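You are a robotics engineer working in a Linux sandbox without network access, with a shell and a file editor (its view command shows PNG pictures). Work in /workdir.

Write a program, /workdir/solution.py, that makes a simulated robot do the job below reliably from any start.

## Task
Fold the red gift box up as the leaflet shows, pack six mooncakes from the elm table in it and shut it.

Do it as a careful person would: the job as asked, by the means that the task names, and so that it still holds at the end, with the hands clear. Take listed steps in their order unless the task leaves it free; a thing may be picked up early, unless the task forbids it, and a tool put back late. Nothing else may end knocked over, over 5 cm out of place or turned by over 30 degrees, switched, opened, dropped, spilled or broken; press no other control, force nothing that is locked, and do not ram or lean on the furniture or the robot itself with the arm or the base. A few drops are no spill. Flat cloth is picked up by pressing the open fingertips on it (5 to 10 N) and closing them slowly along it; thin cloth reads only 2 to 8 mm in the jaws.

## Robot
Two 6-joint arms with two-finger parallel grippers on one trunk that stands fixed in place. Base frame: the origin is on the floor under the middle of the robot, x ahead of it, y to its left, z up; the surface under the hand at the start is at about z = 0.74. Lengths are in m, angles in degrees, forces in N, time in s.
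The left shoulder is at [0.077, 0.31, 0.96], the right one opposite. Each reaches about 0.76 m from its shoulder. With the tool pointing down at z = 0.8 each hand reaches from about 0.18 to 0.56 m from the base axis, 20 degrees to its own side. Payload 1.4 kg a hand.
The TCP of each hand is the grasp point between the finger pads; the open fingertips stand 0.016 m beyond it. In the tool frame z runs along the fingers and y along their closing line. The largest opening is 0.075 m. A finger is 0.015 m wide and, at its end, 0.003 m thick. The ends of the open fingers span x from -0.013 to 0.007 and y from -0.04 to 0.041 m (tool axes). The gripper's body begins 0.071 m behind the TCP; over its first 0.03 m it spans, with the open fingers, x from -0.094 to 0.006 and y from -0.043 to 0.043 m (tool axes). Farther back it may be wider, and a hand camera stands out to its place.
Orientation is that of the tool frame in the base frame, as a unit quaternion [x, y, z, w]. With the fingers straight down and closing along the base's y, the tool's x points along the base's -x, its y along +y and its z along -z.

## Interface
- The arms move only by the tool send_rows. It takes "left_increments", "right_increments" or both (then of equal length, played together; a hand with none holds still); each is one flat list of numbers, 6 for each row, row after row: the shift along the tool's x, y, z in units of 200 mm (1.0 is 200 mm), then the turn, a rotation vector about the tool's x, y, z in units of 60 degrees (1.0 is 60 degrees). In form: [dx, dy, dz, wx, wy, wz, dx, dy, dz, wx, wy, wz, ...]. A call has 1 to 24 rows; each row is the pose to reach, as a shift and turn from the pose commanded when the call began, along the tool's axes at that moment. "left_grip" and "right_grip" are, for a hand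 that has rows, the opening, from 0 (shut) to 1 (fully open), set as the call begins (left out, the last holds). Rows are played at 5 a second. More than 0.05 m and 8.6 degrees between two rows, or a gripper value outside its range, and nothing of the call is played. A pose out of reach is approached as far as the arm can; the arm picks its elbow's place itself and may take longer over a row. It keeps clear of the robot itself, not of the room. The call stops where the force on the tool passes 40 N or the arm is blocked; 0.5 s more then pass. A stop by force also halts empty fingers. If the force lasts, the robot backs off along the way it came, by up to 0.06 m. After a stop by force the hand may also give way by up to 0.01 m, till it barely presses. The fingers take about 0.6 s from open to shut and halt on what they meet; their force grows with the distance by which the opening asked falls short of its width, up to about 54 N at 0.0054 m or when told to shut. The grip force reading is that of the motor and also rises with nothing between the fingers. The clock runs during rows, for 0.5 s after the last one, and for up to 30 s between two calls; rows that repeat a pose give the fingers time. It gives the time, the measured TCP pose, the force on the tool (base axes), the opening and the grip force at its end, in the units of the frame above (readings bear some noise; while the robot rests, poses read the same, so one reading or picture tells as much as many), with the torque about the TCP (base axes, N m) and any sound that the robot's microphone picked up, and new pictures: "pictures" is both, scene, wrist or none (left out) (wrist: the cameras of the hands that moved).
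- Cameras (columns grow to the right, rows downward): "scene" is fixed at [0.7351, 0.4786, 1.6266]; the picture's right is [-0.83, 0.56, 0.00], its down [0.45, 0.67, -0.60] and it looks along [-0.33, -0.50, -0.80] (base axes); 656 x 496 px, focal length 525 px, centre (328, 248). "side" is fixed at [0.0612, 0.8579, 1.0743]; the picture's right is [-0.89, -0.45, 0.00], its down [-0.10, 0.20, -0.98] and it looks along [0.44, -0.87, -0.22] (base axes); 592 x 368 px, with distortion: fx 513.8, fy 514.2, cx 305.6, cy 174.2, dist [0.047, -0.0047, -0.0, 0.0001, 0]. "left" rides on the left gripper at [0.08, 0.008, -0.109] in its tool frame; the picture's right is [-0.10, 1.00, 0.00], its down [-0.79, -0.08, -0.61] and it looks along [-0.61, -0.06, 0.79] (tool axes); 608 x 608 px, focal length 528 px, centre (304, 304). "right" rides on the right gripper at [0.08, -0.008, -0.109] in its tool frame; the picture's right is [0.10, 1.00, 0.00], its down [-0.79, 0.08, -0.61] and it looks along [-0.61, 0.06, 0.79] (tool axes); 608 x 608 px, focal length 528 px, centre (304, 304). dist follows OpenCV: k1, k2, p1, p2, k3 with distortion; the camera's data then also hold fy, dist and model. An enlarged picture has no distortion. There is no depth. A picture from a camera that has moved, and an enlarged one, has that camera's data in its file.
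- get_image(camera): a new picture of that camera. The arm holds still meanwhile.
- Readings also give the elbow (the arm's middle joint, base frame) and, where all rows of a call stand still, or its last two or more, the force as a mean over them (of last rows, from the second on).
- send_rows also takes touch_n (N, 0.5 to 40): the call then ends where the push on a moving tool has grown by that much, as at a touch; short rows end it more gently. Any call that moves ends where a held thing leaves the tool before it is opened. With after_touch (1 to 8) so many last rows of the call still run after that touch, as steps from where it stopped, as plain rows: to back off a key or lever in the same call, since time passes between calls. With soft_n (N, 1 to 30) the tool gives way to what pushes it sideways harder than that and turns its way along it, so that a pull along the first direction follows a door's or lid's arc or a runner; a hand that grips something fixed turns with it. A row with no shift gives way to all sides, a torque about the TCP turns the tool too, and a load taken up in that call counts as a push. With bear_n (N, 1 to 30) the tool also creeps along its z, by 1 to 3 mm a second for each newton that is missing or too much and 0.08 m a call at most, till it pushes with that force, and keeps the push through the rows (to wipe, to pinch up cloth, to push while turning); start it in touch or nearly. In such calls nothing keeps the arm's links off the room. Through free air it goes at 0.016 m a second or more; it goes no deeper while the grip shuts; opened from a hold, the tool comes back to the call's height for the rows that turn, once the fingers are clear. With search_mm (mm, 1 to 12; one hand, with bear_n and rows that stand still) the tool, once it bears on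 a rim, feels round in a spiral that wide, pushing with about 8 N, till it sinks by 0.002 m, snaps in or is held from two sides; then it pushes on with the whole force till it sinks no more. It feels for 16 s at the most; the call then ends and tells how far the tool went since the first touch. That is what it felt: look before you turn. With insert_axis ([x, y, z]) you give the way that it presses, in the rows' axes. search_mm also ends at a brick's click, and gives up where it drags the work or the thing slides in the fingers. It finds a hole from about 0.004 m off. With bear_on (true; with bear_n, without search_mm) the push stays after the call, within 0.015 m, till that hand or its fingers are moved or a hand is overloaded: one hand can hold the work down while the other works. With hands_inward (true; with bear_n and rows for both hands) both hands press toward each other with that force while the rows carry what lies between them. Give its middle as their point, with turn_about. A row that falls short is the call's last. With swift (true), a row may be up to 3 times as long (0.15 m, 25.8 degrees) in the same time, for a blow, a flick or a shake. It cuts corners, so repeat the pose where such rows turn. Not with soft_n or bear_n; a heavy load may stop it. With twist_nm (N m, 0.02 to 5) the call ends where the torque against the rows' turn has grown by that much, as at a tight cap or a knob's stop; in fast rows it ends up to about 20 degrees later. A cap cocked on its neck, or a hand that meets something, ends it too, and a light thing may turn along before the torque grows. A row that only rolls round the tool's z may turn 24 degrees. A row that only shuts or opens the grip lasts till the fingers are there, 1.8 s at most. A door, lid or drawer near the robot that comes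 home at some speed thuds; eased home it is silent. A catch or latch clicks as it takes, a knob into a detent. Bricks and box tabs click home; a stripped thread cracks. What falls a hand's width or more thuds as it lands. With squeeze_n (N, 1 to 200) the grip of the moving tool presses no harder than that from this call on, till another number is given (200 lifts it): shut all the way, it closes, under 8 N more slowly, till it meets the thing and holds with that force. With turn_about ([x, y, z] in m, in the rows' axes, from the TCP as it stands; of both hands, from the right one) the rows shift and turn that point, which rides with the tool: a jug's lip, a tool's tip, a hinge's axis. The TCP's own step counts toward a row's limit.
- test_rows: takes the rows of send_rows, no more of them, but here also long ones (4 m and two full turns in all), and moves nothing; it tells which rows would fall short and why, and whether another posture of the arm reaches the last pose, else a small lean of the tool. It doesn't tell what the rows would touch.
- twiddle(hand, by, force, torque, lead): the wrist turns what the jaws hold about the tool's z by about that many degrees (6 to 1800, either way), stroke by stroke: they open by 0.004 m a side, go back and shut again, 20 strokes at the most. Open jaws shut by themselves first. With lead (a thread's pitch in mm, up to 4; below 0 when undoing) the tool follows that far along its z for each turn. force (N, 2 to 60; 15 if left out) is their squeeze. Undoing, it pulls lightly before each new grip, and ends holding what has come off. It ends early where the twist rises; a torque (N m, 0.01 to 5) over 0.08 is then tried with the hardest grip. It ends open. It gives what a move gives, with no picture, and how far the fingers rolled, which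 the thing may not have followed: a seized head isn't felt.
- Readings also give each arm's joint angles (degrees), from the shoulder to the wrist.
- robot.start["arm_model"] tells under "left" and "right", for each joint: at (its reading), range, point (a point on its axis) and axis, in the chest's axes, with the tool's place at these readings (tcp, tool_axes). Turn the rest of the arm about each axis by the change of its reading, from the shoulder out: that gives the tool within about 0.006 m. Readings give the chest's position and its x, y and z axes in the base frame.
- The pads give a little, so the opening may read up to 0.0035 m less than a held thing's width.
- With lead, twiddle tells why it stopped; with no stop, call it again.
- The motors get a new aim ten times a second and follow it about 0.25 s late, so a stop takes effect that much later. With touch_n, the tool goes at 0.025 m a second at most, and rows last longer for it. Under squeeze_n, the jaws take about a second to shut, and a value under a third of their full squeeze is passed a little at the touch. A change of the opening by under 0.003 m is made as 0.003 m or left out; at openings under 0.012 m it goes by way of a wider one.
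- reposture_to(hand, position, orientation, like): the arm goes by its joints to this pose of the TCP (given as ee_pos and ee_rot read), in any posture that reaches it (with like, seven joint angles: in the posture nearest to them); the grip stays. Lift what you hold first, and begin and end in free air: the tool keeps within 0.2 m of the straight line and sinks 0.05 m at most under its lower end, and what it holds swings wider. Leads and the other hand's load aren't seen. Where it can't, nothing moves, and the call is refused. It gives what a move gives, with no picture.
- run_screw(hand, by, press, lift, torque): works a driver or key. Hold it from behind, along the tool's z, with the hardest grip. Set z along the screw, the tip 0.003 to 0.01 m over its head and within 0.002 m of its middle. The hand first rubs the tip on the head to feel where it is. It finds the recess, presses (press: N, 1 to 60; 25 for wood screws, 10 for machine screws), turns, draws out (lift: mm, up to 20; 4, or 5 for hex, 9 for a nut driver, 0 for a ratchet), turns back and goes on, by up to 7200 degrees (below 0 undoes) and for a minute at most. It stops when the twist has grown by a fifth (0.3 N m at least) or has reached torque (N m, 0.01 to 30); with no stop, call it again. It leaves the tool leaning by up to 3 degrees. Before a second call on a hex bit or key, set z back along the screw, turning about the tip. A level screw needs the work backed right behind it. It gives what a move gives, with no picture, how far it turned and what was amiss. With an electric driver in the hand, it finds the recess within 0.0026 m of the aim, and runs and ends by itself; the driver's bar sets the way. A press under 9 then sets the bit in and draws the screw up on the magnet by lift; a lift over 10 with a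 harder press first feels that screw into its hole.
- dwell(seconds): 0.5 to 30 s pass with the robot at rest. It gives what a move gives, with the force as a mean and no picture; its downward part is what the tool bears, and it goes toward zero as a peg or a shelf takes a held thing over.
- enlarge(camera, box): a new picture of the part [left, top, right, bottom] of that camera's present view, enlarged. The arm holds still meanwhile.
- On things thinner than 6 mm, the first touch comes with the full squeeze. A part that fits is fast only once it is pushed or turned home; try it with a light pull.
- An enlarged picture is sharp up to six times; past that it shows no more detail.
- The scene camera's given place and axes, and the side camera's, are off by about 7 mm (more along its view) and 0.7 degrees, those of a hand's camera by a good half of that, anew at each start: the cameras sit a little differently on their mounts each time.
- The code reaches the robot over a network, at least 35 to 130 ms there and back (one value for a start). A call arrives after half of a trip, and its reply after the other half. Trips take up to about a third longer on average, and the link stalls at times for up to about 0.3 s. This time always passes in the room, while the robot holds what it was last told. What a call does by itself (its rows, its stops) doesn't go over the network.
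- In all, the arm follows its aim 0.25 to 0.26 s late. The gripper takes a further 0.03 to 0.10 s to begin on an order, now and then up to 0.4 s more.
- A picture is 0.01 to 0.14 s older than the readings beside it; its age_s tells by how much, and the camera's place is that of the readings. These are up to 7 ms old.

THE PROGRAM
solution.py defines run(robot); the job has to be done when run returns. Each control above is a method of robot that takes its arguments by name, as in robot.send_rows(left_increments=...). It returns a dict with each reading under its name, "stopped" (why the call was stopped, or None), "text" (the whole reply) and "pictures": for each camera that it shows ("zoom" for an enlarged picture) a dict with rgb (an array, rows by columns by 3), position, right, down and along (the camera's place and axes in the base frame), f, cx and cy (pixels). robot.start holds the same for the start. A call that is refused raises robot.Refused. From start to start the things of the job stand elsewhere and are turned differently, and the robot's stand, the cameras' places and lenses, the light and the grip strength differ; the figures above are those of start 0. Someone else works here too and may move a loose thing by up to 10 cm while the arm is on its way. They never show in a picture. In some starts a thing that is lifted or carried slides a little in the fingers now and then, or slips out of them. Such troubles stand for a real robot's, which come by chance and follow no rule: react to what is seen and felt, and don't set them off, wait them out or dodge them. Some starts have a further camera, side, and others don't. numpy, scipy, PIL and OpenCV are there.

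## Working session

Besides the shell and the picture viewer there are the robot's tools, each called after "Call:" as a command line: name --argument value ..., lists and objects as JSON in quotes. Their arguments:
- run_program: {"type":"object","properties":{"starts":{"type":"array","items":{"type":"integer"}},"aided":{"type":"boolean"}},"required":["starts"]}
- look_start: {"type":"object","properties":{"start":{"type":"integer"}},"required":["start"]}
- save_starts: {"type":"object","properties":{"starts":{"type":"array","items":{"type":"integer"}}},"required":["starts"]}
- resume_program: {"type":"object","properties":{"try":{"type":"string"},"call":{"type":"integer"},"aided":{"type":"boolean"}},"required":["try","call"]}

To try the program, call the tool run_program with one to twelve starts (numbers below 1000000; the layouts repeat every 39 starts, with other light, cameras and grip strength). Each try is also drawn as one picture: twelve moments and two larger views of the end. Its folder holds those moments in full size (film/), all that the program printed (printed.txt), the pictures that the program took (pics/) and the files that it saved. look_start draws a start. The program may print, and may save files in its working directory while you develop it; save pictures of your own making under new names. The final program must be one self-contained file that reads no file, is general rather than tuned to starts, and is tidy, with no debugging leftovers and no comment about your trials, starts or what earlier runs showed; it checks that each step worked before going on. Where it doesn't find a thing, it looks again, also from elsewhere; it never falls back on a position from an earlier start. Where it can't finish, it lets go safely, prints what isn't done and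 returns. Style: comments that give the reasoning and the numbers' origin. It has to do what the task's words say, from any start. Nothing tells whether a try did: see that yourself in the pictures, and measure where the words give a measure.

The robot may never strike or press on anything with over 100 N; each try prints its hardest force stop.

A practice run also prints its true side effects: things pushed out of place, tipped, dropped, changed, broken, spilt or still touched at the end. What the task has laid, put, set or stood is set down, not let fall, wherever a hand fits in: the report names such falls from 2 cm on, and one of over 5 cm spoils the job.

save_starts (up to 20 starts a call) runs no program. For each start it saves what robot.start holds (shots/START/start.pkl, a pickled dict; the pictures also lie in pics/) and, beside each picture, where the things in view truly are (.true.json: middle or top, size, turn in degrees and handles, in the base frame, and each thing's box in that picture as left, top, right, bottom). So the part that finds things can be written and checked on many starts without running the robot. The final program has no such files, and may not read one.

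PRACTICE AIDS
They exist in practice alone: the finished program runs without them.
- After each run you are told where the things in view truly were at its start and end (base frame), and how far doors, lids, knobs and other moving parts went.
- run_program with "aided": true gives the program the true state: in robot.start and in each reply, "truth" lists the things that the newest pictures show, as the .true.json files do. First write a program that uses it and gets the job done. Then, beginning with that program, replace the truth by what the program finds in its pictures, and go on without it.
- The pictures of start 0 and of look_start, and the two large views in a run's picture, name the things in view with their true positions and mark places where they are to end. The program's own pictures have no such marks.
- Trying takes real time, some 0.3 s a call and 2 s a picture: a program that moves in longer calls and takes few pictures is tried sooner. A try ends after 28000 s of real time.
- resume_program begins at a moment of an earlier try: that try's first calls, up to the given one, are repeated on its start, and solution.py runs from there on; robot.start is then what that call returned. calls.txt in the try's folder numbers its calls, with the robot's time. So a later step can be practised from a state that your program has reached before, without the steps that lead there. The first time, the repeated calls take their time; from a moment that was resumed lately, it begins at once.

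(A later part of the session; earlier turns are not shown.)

```bash
cd /workdir && cat dev/core.py dev/model.py dev/shape.py
```

```text
import copy
import itertools

import numpy as np
import cv2
from scipy.optimize import least_squares
from scipy.spatial.distance import cdist
from scipy.spatial.transform import Rotation

X, Y, Z = np.eye(3)
SIDES = ("left", "right")


def unit(v):
    v = np.asarray(v, float)
    return v / np.linalg.norm(v)


def rot(vector):
    """Rotation matrix of a rotation vector in radians."""
    return cv2.Rodrigues(np.asarray(vector, float))[0]


def turn(axis, degrees):
    return rot(unit(axis) * np.radians(degrees))


def rotvec(matrix):
    return Rotation.from_matrix(matrix).as_rotvec()


def pose(rotation=None, position=(0, 0, 0)):
    T = np.eye(4)
    if rotation is not None:
        T[:3, :3] = rotation
    T[:3, 3] = position
    return T


def inverse(T):
    return pose(T[:3, :3].T, -T[:3, :3].T @ T[:3, 3])


def apply(T, points):
    return np.asarray(points, float) @ T[:3, :3].T + T[:3, 3]


def about(point, rotation):
    """The motion that turns about a point."""
    point = np.asarray(point, float)
    return pose(rotation, point - rotation @ point)


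def nudge(six):
    return pose(rot(six[3:6]), six[:3])


def blend(A, B, share):
    R = A[:3, :3] @ rot(share * rotvec(A[:3, :3].T @ B[:3, :3]))
    return pose(R, A[:3, 3] + share * (B[:3, 3] - A[:3, 3]))


def gap(A, B):
    """Distance in metres and angle in degrees between two poses."""
    return (np.linalg.norm(A[:3, 3] - B[:3, 3]),
            np.degrees(np.linalg.norm(rotvec(A[:3, :3].T @ B[:3, :3]))))


def aim(along, camera_side):
    """Tool axes with the fingers along a direction and the tool's x (the camera) toward a side."""
    z = unit(along)
    x = unit(np.asarray(camera_side, float) - z * np.dot(camera_side, z))
    return np.column_stack([x, np.cross(z, x), z])


def angle_about(a, b, axis):
    return np.degrees(np.arctan2(np.dot(np.cross(a, b), axis),
                                 np.dot(a, b) - np.dot(a, axis) * np.dot(b, axis)))


class Chain:
    """The six joints of an arm, from robot.start["arm_model"]."""

    def __init__(self, model, chest):
        used = [0, 1, 3, 4, 5, 6]
        self.used = used
        self.at = np.array(model["at"])[used]
        self.range = np.array(model["range"])[used]
        self.point = apply(chest, np.array(model["point"])[used])
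        self.axis = np.array([unit(chest[:3, :3] @ model["axis"][k]) for k in used])
        axes = Rotation.from_matrix(np.array(model["tool_axes"]).T).as_matrix()
        self.tool = chest @ pose(axes, model["tcp"])
        p, a = self.point, self.axis
        # The last two axes meet in the wrist point, which makes the inverse a closed form.
        self.wrist = p[5] + a[5] * np.dot(p[4] - p[5], a[5])
        self.wrist_in_tool = apply(inverse(self.tool), self.wrist)

    def frames(self, q):
        T, out = np.eye(4), []
        for point, axis, angle in zip(self.point, self.axis, np.radians(q - self.at)):
            T = T @ about(point, rot(axis * angle))
            out.append(T)
        return out

    def forward(self, q):
        return self.frames(q)[-1] @ self.tool

    def lines(self, q):
        """Points on the joints' axes and their directions at these angles."""
        frames = self.frames(q)
        return (np.array([apply(F, p) for F, p in zip(frames, self.point)]),
                np.array([F[:3, :3] @ a for F, a in zip(frames, self.axis)]))

    def weight_torques(self, q):
        """What each joint carries (N m), for the link masses of a light arm of this size."""
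        p, a = self.lines(q)
        T = self.forward(q)
        centres = np.array([(p[1] + p[2]) / 2, (p[2] + p[3]) / 2, (p[3] + p[4]) / 2,
                            apply(T, self.wrist_in_tool), apply(T, [-0.044, 0, -0.09])])
        weights = -9.81 * np.outer([1.5, 1.0, 0.5, 0.4, 0.75], Z)
        return np.array([0.0] + [np.cross(centres[j - 1:] - p[j], weights[j - 1:]).sum(0) @ a[j]
                                 for j in range(1, 6)])

    def joints(self, T):
        """Joint angles (elbow up) for a tool pose, or None beyond the arm's length."""
        p, a = self.point, self.axis
        wrist = apply(T, self.wrist_in_tool)
        q = np.zeros(6)
        q[0] = angle_about(self.wrist - p[0], wrist - p[0], a[0])
        back = about(p[0], turn(a[0], -q[0]))
        T, wrist, n = back @ T, apply(back, wrist), a[1]
        link = T[:3, 2] - n * np.dot(T[:3, 2], n)
        if np.linalg.norm(link) < 1e-3:
            return None
        pitch = angle_about(self.wrist - p[3], link, n)
        reach = wrist - turn(n, pitch) @ (self.wrist - p[3]) - p[1]
        upper, fore = p[2] - p[1], p[3] - p[2]
        lu, lf, d = (np.linalg.norm(np.cross(v, n)) for v in (upper, fore, reach))
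        bend = (d * d - lu * lu - lf * lf) / (2 * lu * lf)
        if abs(bend) > 1:
            return None
        elbow = np.degrees(np.arccos(bend)) - angle_about(upper, fore, n)
        q[1] = angle_about(upper + turn(n, elbow) @ fore, reach, n)
        q[2] = elbow * np.sign(np.dot(a[2], n))
        q[3] = (pitch - q[1] - elbow) * np.sign(np.dot(a[3], n))
        R = turn(n, -pitch) @ T[:3, :3]
        q[4] = angle_about(self.tool[:3, 2], R[:, 2], a[4])
        q[5] = angle_about(self.tool[:3, 0], turn(a[4], -q[4]) @ R[:, 0], a[5])
        middle = self.range.mean(1)
        return (self.at + q - middle + 180) % 360 - 180 + middle

    def margin(self, T):
        """Degrees left to the nearest joint limit; negative where the pose is out of reach."""
        q = self.joints(T)
        if q is None:
            return -90.0
        return float(min((q - self.range[:, 0]).min(), (self.range[:, 1] - q).min()))


class View:
    """A picture with its pinhole model; T is the camera's pose (x right, y down, z along)."""

    def __init__(self, data):
        self.rgb = data.get("rgb")
        self.f, self.centre = data["f"], np.array([data["cx"], data["cy"]], float)
        axes = np.column_stack([data["right"], data["down"], data["along"]])
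        self.T = pose(Rotation.from_matrix(axes).as_matrix(), data["position"])

    def project(self, points, T=None):
        local = apply(inverse(self.T if T is None else T), points)
        # Pixel centres lie at whole numbers in the array, at halves in the camera's data.
        return self.f * local[..., :2] / np.maximum(local[..., 2:], 1e-3) + self.centre - 0.5

    def rays(self, pixels, T=None):
        flat = (np.asarray(pixels, float) + 0.5 - self.centre) / self.f
        local = np.concatenate([flat, np.ones_like(flat[..., :1])], -1)
        return local @ (self.T if T is None else T)[:3, :3].T

    def on_level(self, pixels, height, T=None):
        T = self.T if T is None else T
        rays = self.rays(pixels, T)
        return T[:3, 3] + rays * (height - T[2, 3]) / rays[..., 2:]


# ---------------------------------------------------------------------------------------------
# The carton. Box frame: origin on the table under the middle of the floor panel, y toward the
# lid, z up. Outlines are the die line of the flat blank in mm; creases lie in the card's
# middle plane.

MM = 0.001
CARD = 2.7 * MM


def mirrored(half):
    return list(half) + [(-x, y) for x, y in half[::-1]]


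def die_line():
    """name: (parent, point on the crease, crease axis that folds the panel up, outline)."""
    panels = {
        "floor": (None, (0, 0), X, mirrored([(96.4, -74.1), (96.4, 74.2)])),
        "front": ("floor", (0, -74.1), -X, mirrored([(97.9, -115.2), (97.9, -74.1)])),
        "rim": ("front", (0, -115.2), -X, mirrored([(94.1, -121.9), (94.1, -115.2)])),
        "inner": ("rim", (0, -121.9), -X, mirrored([(90.9, -162), (94.1, -121.9)])),
        "back": ("floor", (0, 74.2), X, mirrored([(96.4, 74.2), (96.4, 115.2)])),
        "lid": ("back", (0, 115.2), X, mirrored([(92.5, 115.2), (92.5, 253.1)])),
        "flap": ("lid", (0, 253.1), X, mirrored([(87, 253.1), (75.5, 285.6)])),
    }
    halves = {
        "side": ("floor", (96.4, 0), -Y, [(96.4, -70.7), (137.5, -70.7), (137.5, 70.7), (96.4, 70.7)]),
        "front ear": ("side", (118, -70.7), -X,
                      [(100, -70.7), (100, -124.8), (125.7, -124.8), (135.6, -104.8), (135.6, -70.7)]),
        "back ear": ("side", (118, 70.7), X,
                     [(100, 70.7), (135.6, 70.7), (135.6, 98.9), (125.6, 118.8), (100, 118.8)]),
        "wing": ("lid", (92.2, 184), -Y, [(92.2, 121.1), (96.9, 122.1), (101.9, 124.4), (110.7, 132.9),
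                                          (117.9, 143.5), (125, 157.4), (125, 233.5), (92.2, 245.9)]),
    }
    for name, (parent, (x, y), axis, outline) in halves.items():
        for s in (1, -1):
            panels[name, s] = ((parent, s) if parent in halves else parent, (s * x, y), axis * [1, s, 1],
                               [(s * a, b) for a, b in outline[::s]])
    return {name: (parent, np.array([*point, 1.35]) * MM, axis, np.array(outline) * MM)
            for name, (parent, point, axis, outline) in panels.items()}


PANELS = die_line()
NAMES = list(PANELS)
CREASES = NAMES[1:]


def lineage(name):
    """The creases between a panel and the floor."""
    return [] if name == "floor" else [name] + lineage(PANELS[name][0])


def fold(angles):
    """Each panel's motion from its place in the flat blank, for crease angles in degrees."""
    out = {"floor": np.eye(4)}
    for name in CREASES:
        parent, point, axis, _ = PANELS[name]
        out[name] = out[parent] @ about(point, turn(axis, angles.get(name, 0.0)))
    return out


def cut_edges(spacing=3 * MM):
    """Points along the cut edges of the flat blank: place, outward normal, panel number."""
    def covered(p):
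        return any(cv2.pointPolygonTest((o / MM).astype(np.float32), tuple(p / MM), False) >= 0
                   for *_, o in PANELS.values())

    def tab(name, p):
        return name == "inner" and p[1] < -161 * MM and 34 * MM < abs(p[0]) < 72 * MM

    lines = [(name, a, b) for name, (*_, o) in PANELS.items() for a, b in zip(o, np.roll(o, -1, 0))]
    rows = []
    for name, a, b in lines:
        count = int(np.linalg.norm(b - a) / spacing)
        normal = unit([b[1] - a[1], a[0] - b[0]])
        for share in (np.arange(count) + 0.5) / max(count, 1):
            p = a + share * (b - a)
            if not covered(p + 2 * MM * normal) and not tab(name, p):
                rows.append([*p, *normal, NAMES.index(name)])
    for s in (1, -1):
        for x in s * np.arange(39, 69, 3) * MM:
            rows += [[x, -164.9 * MM, 0, -1, NAMES.index("inner")],
                     [x, -65.9 * MM, 0, -1, 0], [x, -70.7 * MM, 0, 1, 0]]
    rows = np.array(rows)
    flat = np.zeros((len(rows), 1))
    return np.hstack([rows[:, :2], flat]), np.hstack([rows[:, 2:4], flat]), rows[:, 4].astype(int)


EDGE_AT, EDGE_OUT, EDGE_PANEL = cut_edges()


# ---------------------------------------------------------------------------------------------
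# The robot's shape as balls (x, y, z, radius), for choosing poses that touch nothing.

TIP = pose(None, [0, 0, 16 * MM])     # the fingertips' middle in the tool frame
JAWS = 0.075
STIFFNESS = np.array([80, 80, 80, 10, 10, 10.0])     # N m per rad: torque over command minus reading


def finger_balls():
    """One finger in the tip frame, its inner face at y = 0: a wedge that widens away from the camera."""
    balls = []
    for back in (2, 7, 13, 20, 28, 37, 47, 58, 70):
        radius = np.interp(back, [0, 26, 70], [1.5, 3.8, 11])
        heel = np.interp(back, [0, 46, 61, 70], [-6, -40, -55, -88]) + radius
        count = 2 + int((6 - radius - heel) / (radius + 5))
        balls += [(x, radius, -back, radius) for x in np.linspace(6 - radius, heel, count)]
    return np.array(balls) * MM


FINGER = finger_balls()
PALM = MM * np.array([(x, y, -96, 15) for x in (-80, -56, -32, -8) for y in (-30, -10, 10, 30)]
                     + [(-44, 0, z, 32) for z in (-125, -150, -180)]
                     + [(10, 0, -160, 12), (36, 0, -152, 12), (62, 0, -144, 12), (90, 0, -136, 22)])


def hand_balls(T, width):
    fingers = FINGER + [0, width / 2, 0, 0]
    balls = np.vstack([fingers, fingers * [1, -1, 1, 1], PALM])
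    return np.column_stack([apply(T, balls[:, :3]), balls[:, 3]])


def arm_balls(chain, q):
    """The wrist's motor, the forearm and the upper arm."""
    p, a = chain.lines(q)
    wrist = p[5] + a[5] * np.dot(p[4] - p[5], a[5])
    centres = ([wrist + 0.035 * a[4], wrist + 0.068 * a[4], (wrist + 0.05 * a[4] + p[3]) / 2]
               + [p[3] + (p[2] - p[3]) * u for u in (0, 0.2, 0.4, 0.6, 0.8, 1)]
               + [p[2] + (p[1] - p[2]) * u for u in (0.25, 0.5, 0.75)])
    return np.column_stack([centres, [0.032] * 3 + [0.04] * 9])


def coarse(balls):
    """Enough of a hand's and arm's balls to tell the distance between two arms."""
    return balls[[0, 12, 20, 26, 31, 35, 36, 48, 56, 62, 67, 71, 72, 75, 84, 87] + list(range(88, len(balls)))]


def between(a, b):
    return (cdist(a[:, :3], b[:, :3]) - a[:, 3:] - b[:, 3]).min()


def from_trunk(balls):
    """Room left to the beam and the arms' feet, as wide as the robot's own check takes them."""
    x, y, z, r = balls.T
    beam = np.hypot(np.maximum(x - 0.162, 0), np.maximum(np.maximum(0.775 - z, z - 0.858), 0))
    feet = np.sqrt((x - 0.06) ** 2 + (abs(y) - 0.3) ** 2 + np.maximum(z - 0.96, 0) ** 2) - 0.07
    return (np.minimum(beam, feet) - r).min()


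def panel_sides():
    out = {}
    for name, (*_, outline) in PANELS.items():
        normals = np.array([unit([b[1] - a[1], a[0] - b[0]]) for a, b in zip(outline, np.roll(outline, -1, 0))])
        out[name] = normals, (normals * outline).sum(1)
    return out


PANEL_SIDES = panel_sides()


def from_panel(name, motion, balls):
    local = apply(inverse(motion), balls[:, :3])
    normals, offsets = PANEL_SIDES[name]
    beside = np.maximum((local[:, :2] @ normals.T - offsets).max(1), 0)
    return np.hypot(beside, np.maximum(abs(local[:, 2] - CARD / 2) - CARD / 2, 0)) - balls[:, 3]
```

```bash
cd /workdir && cat dev/rig0.py dev/rig2.py dev/sk.py dev/e19.py; cat dev/x.sh dev/y.sh dev/last.sh
```

```text
import pickle
class H:
    pass
class Rig:
    def __init__(self,robot,saved=None):
        self.robot=robot; self.log=[]; self.n=0
        s=robot.start
        self.h={}
        if saved:
            saved=pickle.loads(saved); self.__dict__.update({k:v for k,v in saved.items() if k!='h'})
            b=Belief(); b.__dict__=self.b; self.b=b
            for k,d in list(self.cams.items()): v=View.__new__(View); v.__dict__=d; self.cams[k]=v
        else:
            self.model=s['arm_model']; self.chest=pose(np.array(s['chest axes']).T,s['chest position'])
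        for side in SIDES:
            h=H(); h.side=side; h.chain=Chain(self.model[side],self.chest); self.h[side]=h
        self.take(s)
        for side in SIDES:
            self.h[side].cmd=saved['h'][side] if saved else self.h[side].read.copy()
        self.out=open('out.txt','w')
    def say(self,*a):
        print(self.n,*[np.round(x,4).tolist() if isinstance(x,(np.ndarray,float,np.floating)) else x for x in a],file=self.out,flush=True)
    def checkpoint(self,name):
        d={k:v for k,v in self.__dict__.items() if k not in('robot','log','h','out','last')}
        d['h']={s:self.h[s].cmd for s in SIDES}
        d['b']=d['b'].__dict__; d['cams']={k:v.__dict__ for k,v in d['cams'].items()}; pickle.dump(d,open('cp_%s.pkl'%name,'wb')); self.say('checkpoint',name,'call',self.n)
    def take(self,r):
        self.last=r
        for side,h in self.h.items():
            if side+'_ee_pos' in r:
                h.read=pose(Rotation.from_quat(r[side+'_ee_rot']).as_matrix(),r[side+'_ee_pos'])
                h.q=np.array(r[side+'_joint angles'])[h.chain.used]
                h.force=np.array(r.get(side+'_mean force',r[side+'_ft_force'])); h.width=r[side+'_width']; h.torque=np.array(r[side+'_wrist_torque'])
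    def call(self,name,**kw):
        r=getattr(self.robot,name)(**kw); self.n+=1
        self.take(r)
        if r.get('stopped'): self.say('STOPPED',r['stopped'])
        for k in r:
            if 'sound' in k or 'heard' in k: self.say(k,r[k])
        self.log.append(dict(B=getattr(self,'B',None),rest=dict(getattr(self,'rest',{})),now=dict(getattr(self,'now',{})),n=self.n,name=name,kw=kw,r={k:v for k,v in r.items() if k!='pictures'},cmd={s:h.cmd.copy() for s,h in self.h.items()},read={s:h.read.copy() for s,h in self.h.items()},q={s:h.q.copy() for s,h in self.h.items()}))
        return r
    def dump(self):
        pickle.dump(self.log,open('log.pkl','wb'))
    def line(self,A,B,step=0.03,deg=7.0):
        d,a=gap(A,B); n=max(1,int(np.ceil(max(d/step,a/deg))))
        return [blend(A,B,(k+1)/n) for k in range(n)]
    def play(self,paths,grips=None,pictures='none',**kw):
        n=max(len(p) for p in paths.values())
        paths={s:list(p)+[p[-1]]*(n-len(p)) for s,p in paths.items()}
        for k in range(0,n,24):
            args=dict(kw); 
            for s,p in paths.items():
                h=self.h[s]; back=inverse(h.cmd); rows=[]
                for T in p[k:k+24]:
                    D=back@T; rows+=list(D[:3,3]/0.2)+list(rotvec(D[:3,:3])/np.radians(60))
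                args[s+'_increments']=[float(v) for v in rows]
                h.cmd=p[k:k+24][-1].copy()
                if grips and s in grips and k==0: args[s+'_grip']=grips[s]
            if k+24>=n and pictures!='none': args['pictures']=pictures
            r=self.call('send_rows',**args)
            if r['stopped'] or any('out of reach' in k for k in r):
                for s in paths: self.h[s].cmd=self.h[s].read.copy()
                break
        return r
    def go(self,side,*targets,step=0.03,deg=7.0,grip=None,hold=0,**kw):
        path=[];A=self.h[side].cmd
        for T in targets:
            m=self.h[side].chain.margin(T)
            if m<0: self.say('UNREACHABLE',side,T[:3,3],m)
            path+=self.line(A,T,step,deg);A=T
        return self.play({side:path+[A]*hold},None if grip is None else {side:grip},**kw)
    def radial(self,side,p,tilt=0,roll=0,lean=0):
        c=self.h[side].chain
        u=np.array(p,float)-c.point[0];u[2]=0;u=unit(u)
        R=turn(u,lean)@aim(u*np.sin(np.radians(tilt))-Z*np.cos(np.radians(tilt)),-u)@turn(Z,roll)
        return pose(R,p)
def truth_box(r):
    for t in r['truth']:
        if t['name']=='red gift box': return pose(turn(Z,t['yaw']),[t['centre'][0],t['centre'][1],0.74])
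def angles(r):
    return {t['name'][13:]:t['now'] for t in r.get('truth',[]) if 'now' in t}


class Short(Exception):
    pass


class Key:
    """A pose of the fingertips in the box frame, and what holds there."""

    def __init__(self, T, width=0.0, force=(0, 0, 0), at=(0, 0, 0), folds=None, touch=()):
        self.T, self.width, self.folds, self.touch = T, width, folds or {}, touch
        self.force, self.at = np.array(force, float), np.array(at, float)

    def but(self, shift=(0, 0, 0), back=0.0, **changes):
        other = copy.copy(self)
        other.T = pose(None, shift) @ self.T @ pose(None, -back * Z)
        other.__dict__.update(changes)
        return other


def heading(azimuth, tilt=90):
    a, t = np.radians([azimuth, tilt])
    return np.array([np.cos(a) * np.sin(t), np.sin(a) * np.sin(t), -np.cos(t)])


def on_panel(name, along, out, up=0.0):
    """A point of the flat blank by its place along a crease, out from it and over the card's middle."""
    _, point, axis, _ = PANELS[name]
    return point + along * axis + out * np.cross(Z, axis) + up * Z


def grasp(name, along, out, slant, flip):
    """The fingers on a flat panel's faces, pointing at its crease and slanted along it."""
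    axis = PANELS[name][2]
    z = turn(Z, slant) @ np.cross(axis, Z)
    return pose(np.column_stack([np.cross(flip * Z, z), flip * Z, z]), on_panel(name, along, out))


class Cell(Rig):
    def view(self,cam,r=None):
        r=r or self.last; v=View(r['pictures'][cam]); v.hand=None
        if cam in SIDES:
            h=self.h[cam]; v.hand=h; v.q=h.chain.joints(h.read); v.mount=inverse(h.read)@v.T; v.width=h.width
        return v

    def take(self,r):
        Rig.take(self,r)
        if not hasattr(self,'now'): self.now={}
        self.now.update(true_folds(r))

    def truly(self, side, T, sign=1):
        """From the tool pose that is read to the true one, or back."""
        h = self.h[side]
        q = h.chain.joints(T)
        return None if q is None else h.chain.forward(q + sign * self.b.joint_errors(h, q))

    def at(self, side):
        return inverse(self.B) @ self.truly(side, self.h[side].read) @ TIP

    def angles_for(self, side, key, exact=True):
        """True and commanded joint angles for a key: the soft joints give its force by their lag."""
        h = self.h[side]
        W = self.B @ key.T
        q = h.chain.joints(W @ inverse(TIP))
        if q is None:
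            return None, None
        command = q - self.b.joint_errors(h, q) if exact else q
        if np.any(key.force):
            p, a = h.chain.lines(q)
            torques = np.cross(a, apply(W, key.at) - p) @ self.B[:3, :3] @ key.force
            command = command + np.degrees(torques / STIFFNESS)
        return q, command

    def balls(self, side, q, width):
        chain = self.h[side].chain
        return np.vstack([hand_balls(chain.forward(q) @ TIP, width), arm_balls(chain, q)])

    def body(self, side):
        h = self.h[side]
        return np.vstack([coarse(self.balls(side, h.chain.joints(T), h.width)) for T in (h.read, h.cmd)])

    def placed(self, folds):
        key = tuple(round({**self.rest, **folds}.get(name, 0)) for name in CREASES)
        if key not in self.cache:
            self.cache[key] = fold(dict(zip(CREASES, key)))
        return self.cache[key]

    def room(self, side, keys, enough=-9.0, explain=False):
        """The smallest margin along these keys, 1 where all is ample, and the balls that they sweep."""
        chain, worst, swept, why = self.h[side].chain, 9.0, [], None
        for key in keys:
            q, command = self.angles_for(side, key, False)
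            if q is None:
                return (-9.0, 'reach') if explain else (-9.0, None)
            both = np.array([q, command])
            spare = np.minimum(both - chain.range[:, 0], chain.range[:, 1] - both).min(0)
            margins = {'joints': ((spare - [3, 3, 12, 3, 8, 3]) / [12, 12, 25, 12, 12, 12]).min()}
            if margins['joints'] > enough:
                balls = self.balls(side, q, key.width)
                aimed = self.balls(side, command, key.width) if np.any(key.force) else balls
                swept += [coarse(balls), coarse(aimed)]
                local = np.column_stack([apply(inverse(self.B), balls[:, :3]), balls[:, 3]])[:-8]
                # The fingers' ends are meant to touch; farther back an error of angle counts for more.
                back = np.linalg.norm(local[:, :3] - key.T[:3, 3], axis=1) - key.width / 2
                need = np.interp(back, [0.01, 0.1], [0.002, 0.012])
                rest = np.ones(len(local), bool)
                rest[:12] = rest[36:48] = False
                margins['trunk'] = (from_trunk(aimed[:-8]) - 0.006) / 0.02
                margins['table'] = ((local[:, 2] - local[:, 3]) / need)[rest].min()
                if len(self.things):
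                    margins['things'] = between(balls[:-6], self.things) / 0.02
                for name, motion in self.placed(key.folds).items():
                    d = from_panel(name, motion, local) / need
                    margins[name] = d[2 * len(FINGER):].min() if name in key.touch else d[rest].min() if key.touch else d.min()
            if min(margins.values()) < worst:
                worst = min(margins.values()); why = min(margins, key=margins.get), keys.index(key)
            if worst < enough:
                break
        if explain: return round(worst,2), why
        return worst, np.vstack(swept) if swept else None

    def rank(self, make, grid, sides=SIDES, top=12):
        """The roomiest ways to do a step, of all that the grid of its parameters spans."""
        found, enough = [], -1.5
        for side, *values in itertools.product(sides, *grid):
            keys = make(*values)
            worst, swept = self.room(side, keys, enough)
            if worst > enough:
                found.append((min(worst, 1) + 0.1 * min(worst, 2), side, values, keys, swept))
                if len(found) > top:
                    found = sorted(found, key=lambda f: -f[0])[:top]
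                    enough = max(enough, min(found[-1][0] / 1.1, 0.99))
        if not found: self.say('NOTHING'); raise Short()
        return sorted(found, key=lambda f: -f[0])

    def check(self,r):
        bad=[v for k,v in r.items() if 'out of reach' in k]
        if bad: self.say('SHORT',bad); self.call('get_image',camera='scene'); raise Short()

    def joint_path(self, side, ends, step=0.03, turn_step=7.0):
        """Rows through commanded joint angles."""
        h = self.h[side]
        path, q = [], h.chain.joints(h.cmd)
        for end in ends:
            probe = [h.chain.forward(q + (end - q) * u) for u in np.linspace(0, 1, 7)]
            d, a = np.max([gap(A, B) for A, B in zip(probe, probe[1:])], 0) * 6
            count = max(1, int(np.ceil(max(d / step, a / turn_step))))
            path += [h.chain.forward(q + (end - q) * (k + 1) / count) for k in range(count)]
            q = end
        return path

    def do(self, side, *keys, step=0.02, turn_step=6.0, grip=None, hold=0, tag=None, **options):
        ends = [self.angles_for(side, key)[1] for key in keys]
        if any(e is None for e in ends): self.say('UNREACHABLE',tag); raise Short()
        path = self.joint_path(side, ends, step, turn_step)
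        r = self.play({side: path + path[-1:] * hold}, None if grip is None else {side: min(grip / JAWS, 1)}, **options)
        self.check(r)
        if tag is not None: self.report(side, keys[-1], tag)
        return r

    def report(self, side, key, tag):
        r=self.last; tb=truth_box(r) if 'truth' in r else None
        o=[tag,side[0],'err',((self.at(side)-key.T)[:3,3]*1000).round().astype(int),'F',est_force(self,side).round().astype(int),'w',round(self.h[side].width*1000)]
        if tb is not None: o+=['box',((inverse(self.B)@tb)[:2,3]*1000).round().astype(int),round(angle_about(self.B[:3,0],tb[:3,0],Z))]+[(round(t['centre'][2]*1000-741),t['tilt']) for t in r['truth'] if t['name']=='red gift box']
        self.say(*o,short(angles(r)))

    def travel(self, side, key, grip=None, **options):
        """To a key through free air: straight by the joints where that is clear, else over the top."""
        h = self.h[side]
        here, other = self.at(side), self.body(SIDES[side == "left"])
        width = max(h.width, key.width)
        best = None
        for height, aside in itertools.product((0, 0.08, 0.13, 0.19, 0.25), (0, 0.12)):
            stops = [Key(T, width).but((0, 0, max(height - T[2, 3], 0))) for T in (here, key.T)]
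            if aside:
                middle = (self.B @ stops[0].T)[:3, 3] / 2 + (self.B @ stops[1].T)[:3, 3] / 2
                stops.insert(1, Key(inverse(self.B) @ self.radial(side, [min(middle[0], 0.4), 0.3 * np.sign(h.chain.point[0, 1]), max(middle[2], 0.88)]), width))
            ends = [self.angles_for(side, k)[1] for k in stops + [key]]
            if any(e is None for e in ends):
                continue
            path = self.joint_path(side, ends, 0.02, 12)
            probes = [Key(inverse(self.B) @ self.truly(side, T) @ TIP, width) for T in path[1:-2]] or [key]
            worst, swept = self.room(side, probes)
            score = min(worst, between(swept, other) / 0.06, 0.8) - height - aside if swept is not None else -9
            if best is None or score > best[0]:
                best = score, stops, height, aside
            if score > 0.79 - height - aside:
                break
        if best[0] < 0: self.say('TIGHT TRAVEL',side,best[0],best[2:])
        return self.do(side, *best[1], key, step=0.04, turn_step=7.5, grip=key.width if grip is None else grip, **options)

    def park(self, side):
        sign = np.sign(self.h[side].chain.point[0, 1])
        self.travel(side, Key(inverse(self.B) @ self.radial(side, [0.3, 0.36 * sign, 0.93]), self.h[side].width))

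    def sync(self, *cams):
        for cam in cams or ('scene',):
            r = self.call('get_image', camera=cam)
            if truth_box(r) is not None: self.B = truth_box(r)
        self.rest.update(self.now); self.say('sync',self.B[:2,3],round(np.degrees(np.arctan2(self.B[1,0],self.B[0,0]))),' '.join('%s=%d'%(ABBR[k],round(v)) for k,v in self.rest.items() if abs(v)>0.5))

    def zoom(self,p=(0,0,0),half=0.16,cam='scene'):
        v=self.cams[cam]; w=apply(self.B,np.array(p)/1000); c=v.project(w); s=half*v.f/np.linalg.norm(w-v.T[:3,3])
        return self.call('enlarge',camera=cam,box=[float(x) for x in (max(c[0]-s*1.3,0),max(c[1]-s,0),min(c[0]+s*1.3,2*v.centre[0]),min(c[1]+s,2*v.centre[1]))])

    calibrate=Rig2.calibrate; fresh=Rig2.fresh; keepcams=Rig2.keepcams

TRUE={'front wall':'front','wall top':'rim','inner wall':'inner','back wall':'back','lid':'lid','lid flap':'flap'}
for n_,s_ in (('right',1),('left',-1)): TRUE.update({n_+' side':('side',s_),n_+' front ear':('front ear',s_),n_+' back ear':('back ear',s_),n_+' lid wing':('wing',s_)})
ABBR={v:(''.join(w[0] for w in k.split()) if ' ' in k else k) for k,v in TRUE.items()}
def true_folds(r): return {TRUE[k]:v for k,v in angles(r).items()}
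def run(robot):
    g=Cell(robot,SAVED); g.cache={}
    if SAVED is None: g.keepcams(); g.calibrate()
    if not hasattr(g,'rest'): g.rest={}
    if not hasattr(g,'things'): g.things=np.zeros((0,4))
    if SAVED is None:
        g.things=np.array([[*t['centre'],0.027] for t in robot.start['truth'] if t['name']=='mooncake']); g.checkpoint('cal')
    try: work(g)
    except Short: pass
    finally: g.cache={}; g.checkpoint('end'); g.dump()


def rolling_pinch(name, rest, along, slant, flip):
    """One fingertip pins the floor, the other takes the side's cut edge and lifts it as the hand rolls."""
    inside = np.interp(rest, [0, 10], [22, 10]) * MM
    _, point, axis, _ = PANELS[name]
    out = np.cross(Z, axis)
    R = (about(point, turn(axis, 90)) @ grasp(name, along, 0, slant, flip))[:3, :3]
    pin = on_panel(name, along, -inside, CARD / 2)
    spread = np.sign(R[:, 1] @ out) * Y

    def key(roll, width, press, angle, share=0.0, lift=0.0):
        T = pose(turn(axis, roll) @ R, pin + Z * (lift + 0.004 * abs(np.sin(np.radians(slant))))) @ pose(None, spread * width / 2)
        return Key(T, width, -press * Z, spread * width * (share - 0.5), {name: angle}, ("floor", name))

    wide = min(inside + 0.052, 0.074)
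    keys = [key(-2.4, wide, 0, rest, lift=0.05), key(-2.4, wide, 0, rest, lift=0.004), key(-2.4, wide, 28 if rest < 8 else 20, rest, 0.5)]
    for angle in (rest, rest + 8, rest + 16, rest + 24, rest + 33):
        edge = on_panel(name, along, 0) + turn(axis, angle) @ out * 0.041 - pin
        start = on_panel(name, along, 0) + turn(axis, rest) @ out * 0.041 - pin
        roll = angle_about(start, edge, axis) - 2.4
        keys.append(key(roll, edge @ turn(axis, roll) @ out, 28 if rest < 8 else 20, angle, 0.5 if angle == rest else 0.1))
    return keys


def side_first(g, s):
    name = ('side', s); rest = g.rest.get(name, 0)
    make = lambda *v: rolling_pinch(name, rest, *v)
    pick = lambda keys: [keys[2], keys[-1]]
    score, side, values, _, _ = g.rank(lambda *v: pick(make(*v)), [np.array([-45, 0, 45]) * MM, [0, -12, 12, -25, 25, -35, 35, -45, 45], [1, -1]])[0]
    keys = make(*values); g.say('pinch', s, side, values, score, g.room(side, pick(keys), explain=True))
    g.park(SIDES[side == 'left'])
    g.travel(side, keys[0], pictures='wrist')
    g.do(side, keys[1]); g.do(side, keys[2], step=0.012, tag='press')
    g.do(side, keys[3], grip=0.0, squeeze_n=22 if rest < 8 else 15, hold=5, tag='squeeze')
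    g.do(side, *keys[4:], turn_step=3, tag='rolled')
    g.call('dwell', seconds=5); g.report(side, keys[-1], 'held')
    g.do(side, keys[-1].but((0, 0, 0.003), force=0 * Z), grip=keys[0].width, squeeze_n=200, hold=2)
    g.do(side, keys[0]); g.sync(side)


def deep_pinch(name, rest, along, slant, flip, first, last=135):
    _, point, axis, _ = PANELS[name]
    reach = 0.041 * np.sin(np.radians(first - rest))
    depth = min(0.041 * np.sin(np.radians(rest)) - 0.003, 0.033)
    def key(angle, width, out, off=0.0, state=None, press=0):
        T = about(point, turn(axis, angle)) @ pose(None, off * Z) @ grasp(name, along, out, slant, flip)
        return Key(T, width, -press * Z, folds={name: angle if state is None else state}, touch=(name,))
    wide = reach + 0.02
    low = max(0.041 * np.cos(np.radians(first - rest)) - depth, 0.007)
    return [key(first, wide, low + 0.06, -reach / 2, rest), key(first, wide, low, -reach / 2, rest),
            key(first, 0.003, 0.041 - depth, press=2)] + [key(a, 0.003, 0.041 - depth, press=3) for a in np.linspace(first, last, 5)[1:]]


def side_deep(g, s):
    name = ('side', s); rest = g.rest.get(name, 0)
    make = lambda *v: deep_pinch(name, rest, *v)
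    pick = lambda keys: [keys[-1], keys[1], keys[2]]
    score, side, values, _, _ = g.rank(lambda *v: pick(make(*v)), [np.array([-45, 0, 45]) * MM, [0, -12, 12, -25, 25, -35, 35, -45, 45], [1, -1], [min(rest + 52, 90)]])[0]
    keys = make(*values); g.say('deep', s, side, values, score, g.room(side, pick(keys), explain=True))
    g.park(SIDES[side == 'left'])
    g.travel(side, keys[0], pictures='wrist')
    g.do(side, keys[1], tag='astride')
    g.do(side, keys[2], grip=0.0, squeeze_n=200, hold=4, step=0.005, tag='shut')
    g.do(side, *keys[3:], tag='over')
    g.call('dwell', seconds=12); g.report(side, keys[-1], 'held')
    g.do(side, *keys[-2:2:-1])
    g.do(side, keys[3].but(force=0 * Z), grip=0.035, hold=2); g.do(side, keys[3].but(back=0.06, force=0 * Z)); g.sync(side)
def work(g):
    for s in (1,-1):
        for k in range(4):
            if g.rest.get(('side',s),0)>25: break
            side_first(g,s)
        else: return
        side_deep(g,s)
    g.sync()
#!/bin/bash
# x.sh experiment.py [checkpoint.pkl] -> solution.py
cd /workdir
if [ -n "$2" ]; then python3 -c "print('SAVED=',open('$2','rb').read())" > /tmp/saved.py; else echo "SAVED=None" > /tmp/saved.py; fi
dev/mk.sh dev/core.py dev/model.py dev/shape.py dev/vis.py dev/est.py dev/flat.py /tmp/saved.py dev/rig0.py dev/rig1.py dev/rig2.py $1
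#!/bin/bash
# y.sh experiment.py runNumber call
cd /workdir
python3 - "$2" "$3" <<'P'
import sys,glob,pickle,re
d=glob.glob('runs/%03d_*'%int(sys.argv[1]))[0]; n=int(sys.argv[2])
cps=glob.glob(d+'/cp_*.pkl')
if cps: cp=pickle.load(open(cps[0],'rb'))
else: cp=pickle.loads(eval(re.search(r'^SAVED= ?(.*)$',open(d+'/solution.py').read(),re.M).group(1)))
e=[e for e in pickle.load(open(d+'/log.pkl','rb')) if e['n']==n][0]
cp['h']=e['cmd']; cp['n']=n
cp.update({k:e[k] for k in('B','rest','now') if k in e})
pickle.dump(cp,open('/tmp/cp.pkl','wb')); print(d)
P
dev/x.sh $1 /tmp/cp.pkl
#!/bin/bash
# show out.txt of the newest run and a montage of its pictures matching pattern $1
cd /workdir; d=$(ls -d runs/* | sort -V | tail -1); echo $d; cat $d/out.txt | cut -c1-330; tail -5 $d/printed.txt
f=$(ls $d/pics/*.png | grep -v /000_ | grep -E "${1:-.}")
[ -n "$f" ] && python3 dev/mont.py view/a.png ${2:-4} ${3:-480} $f
```

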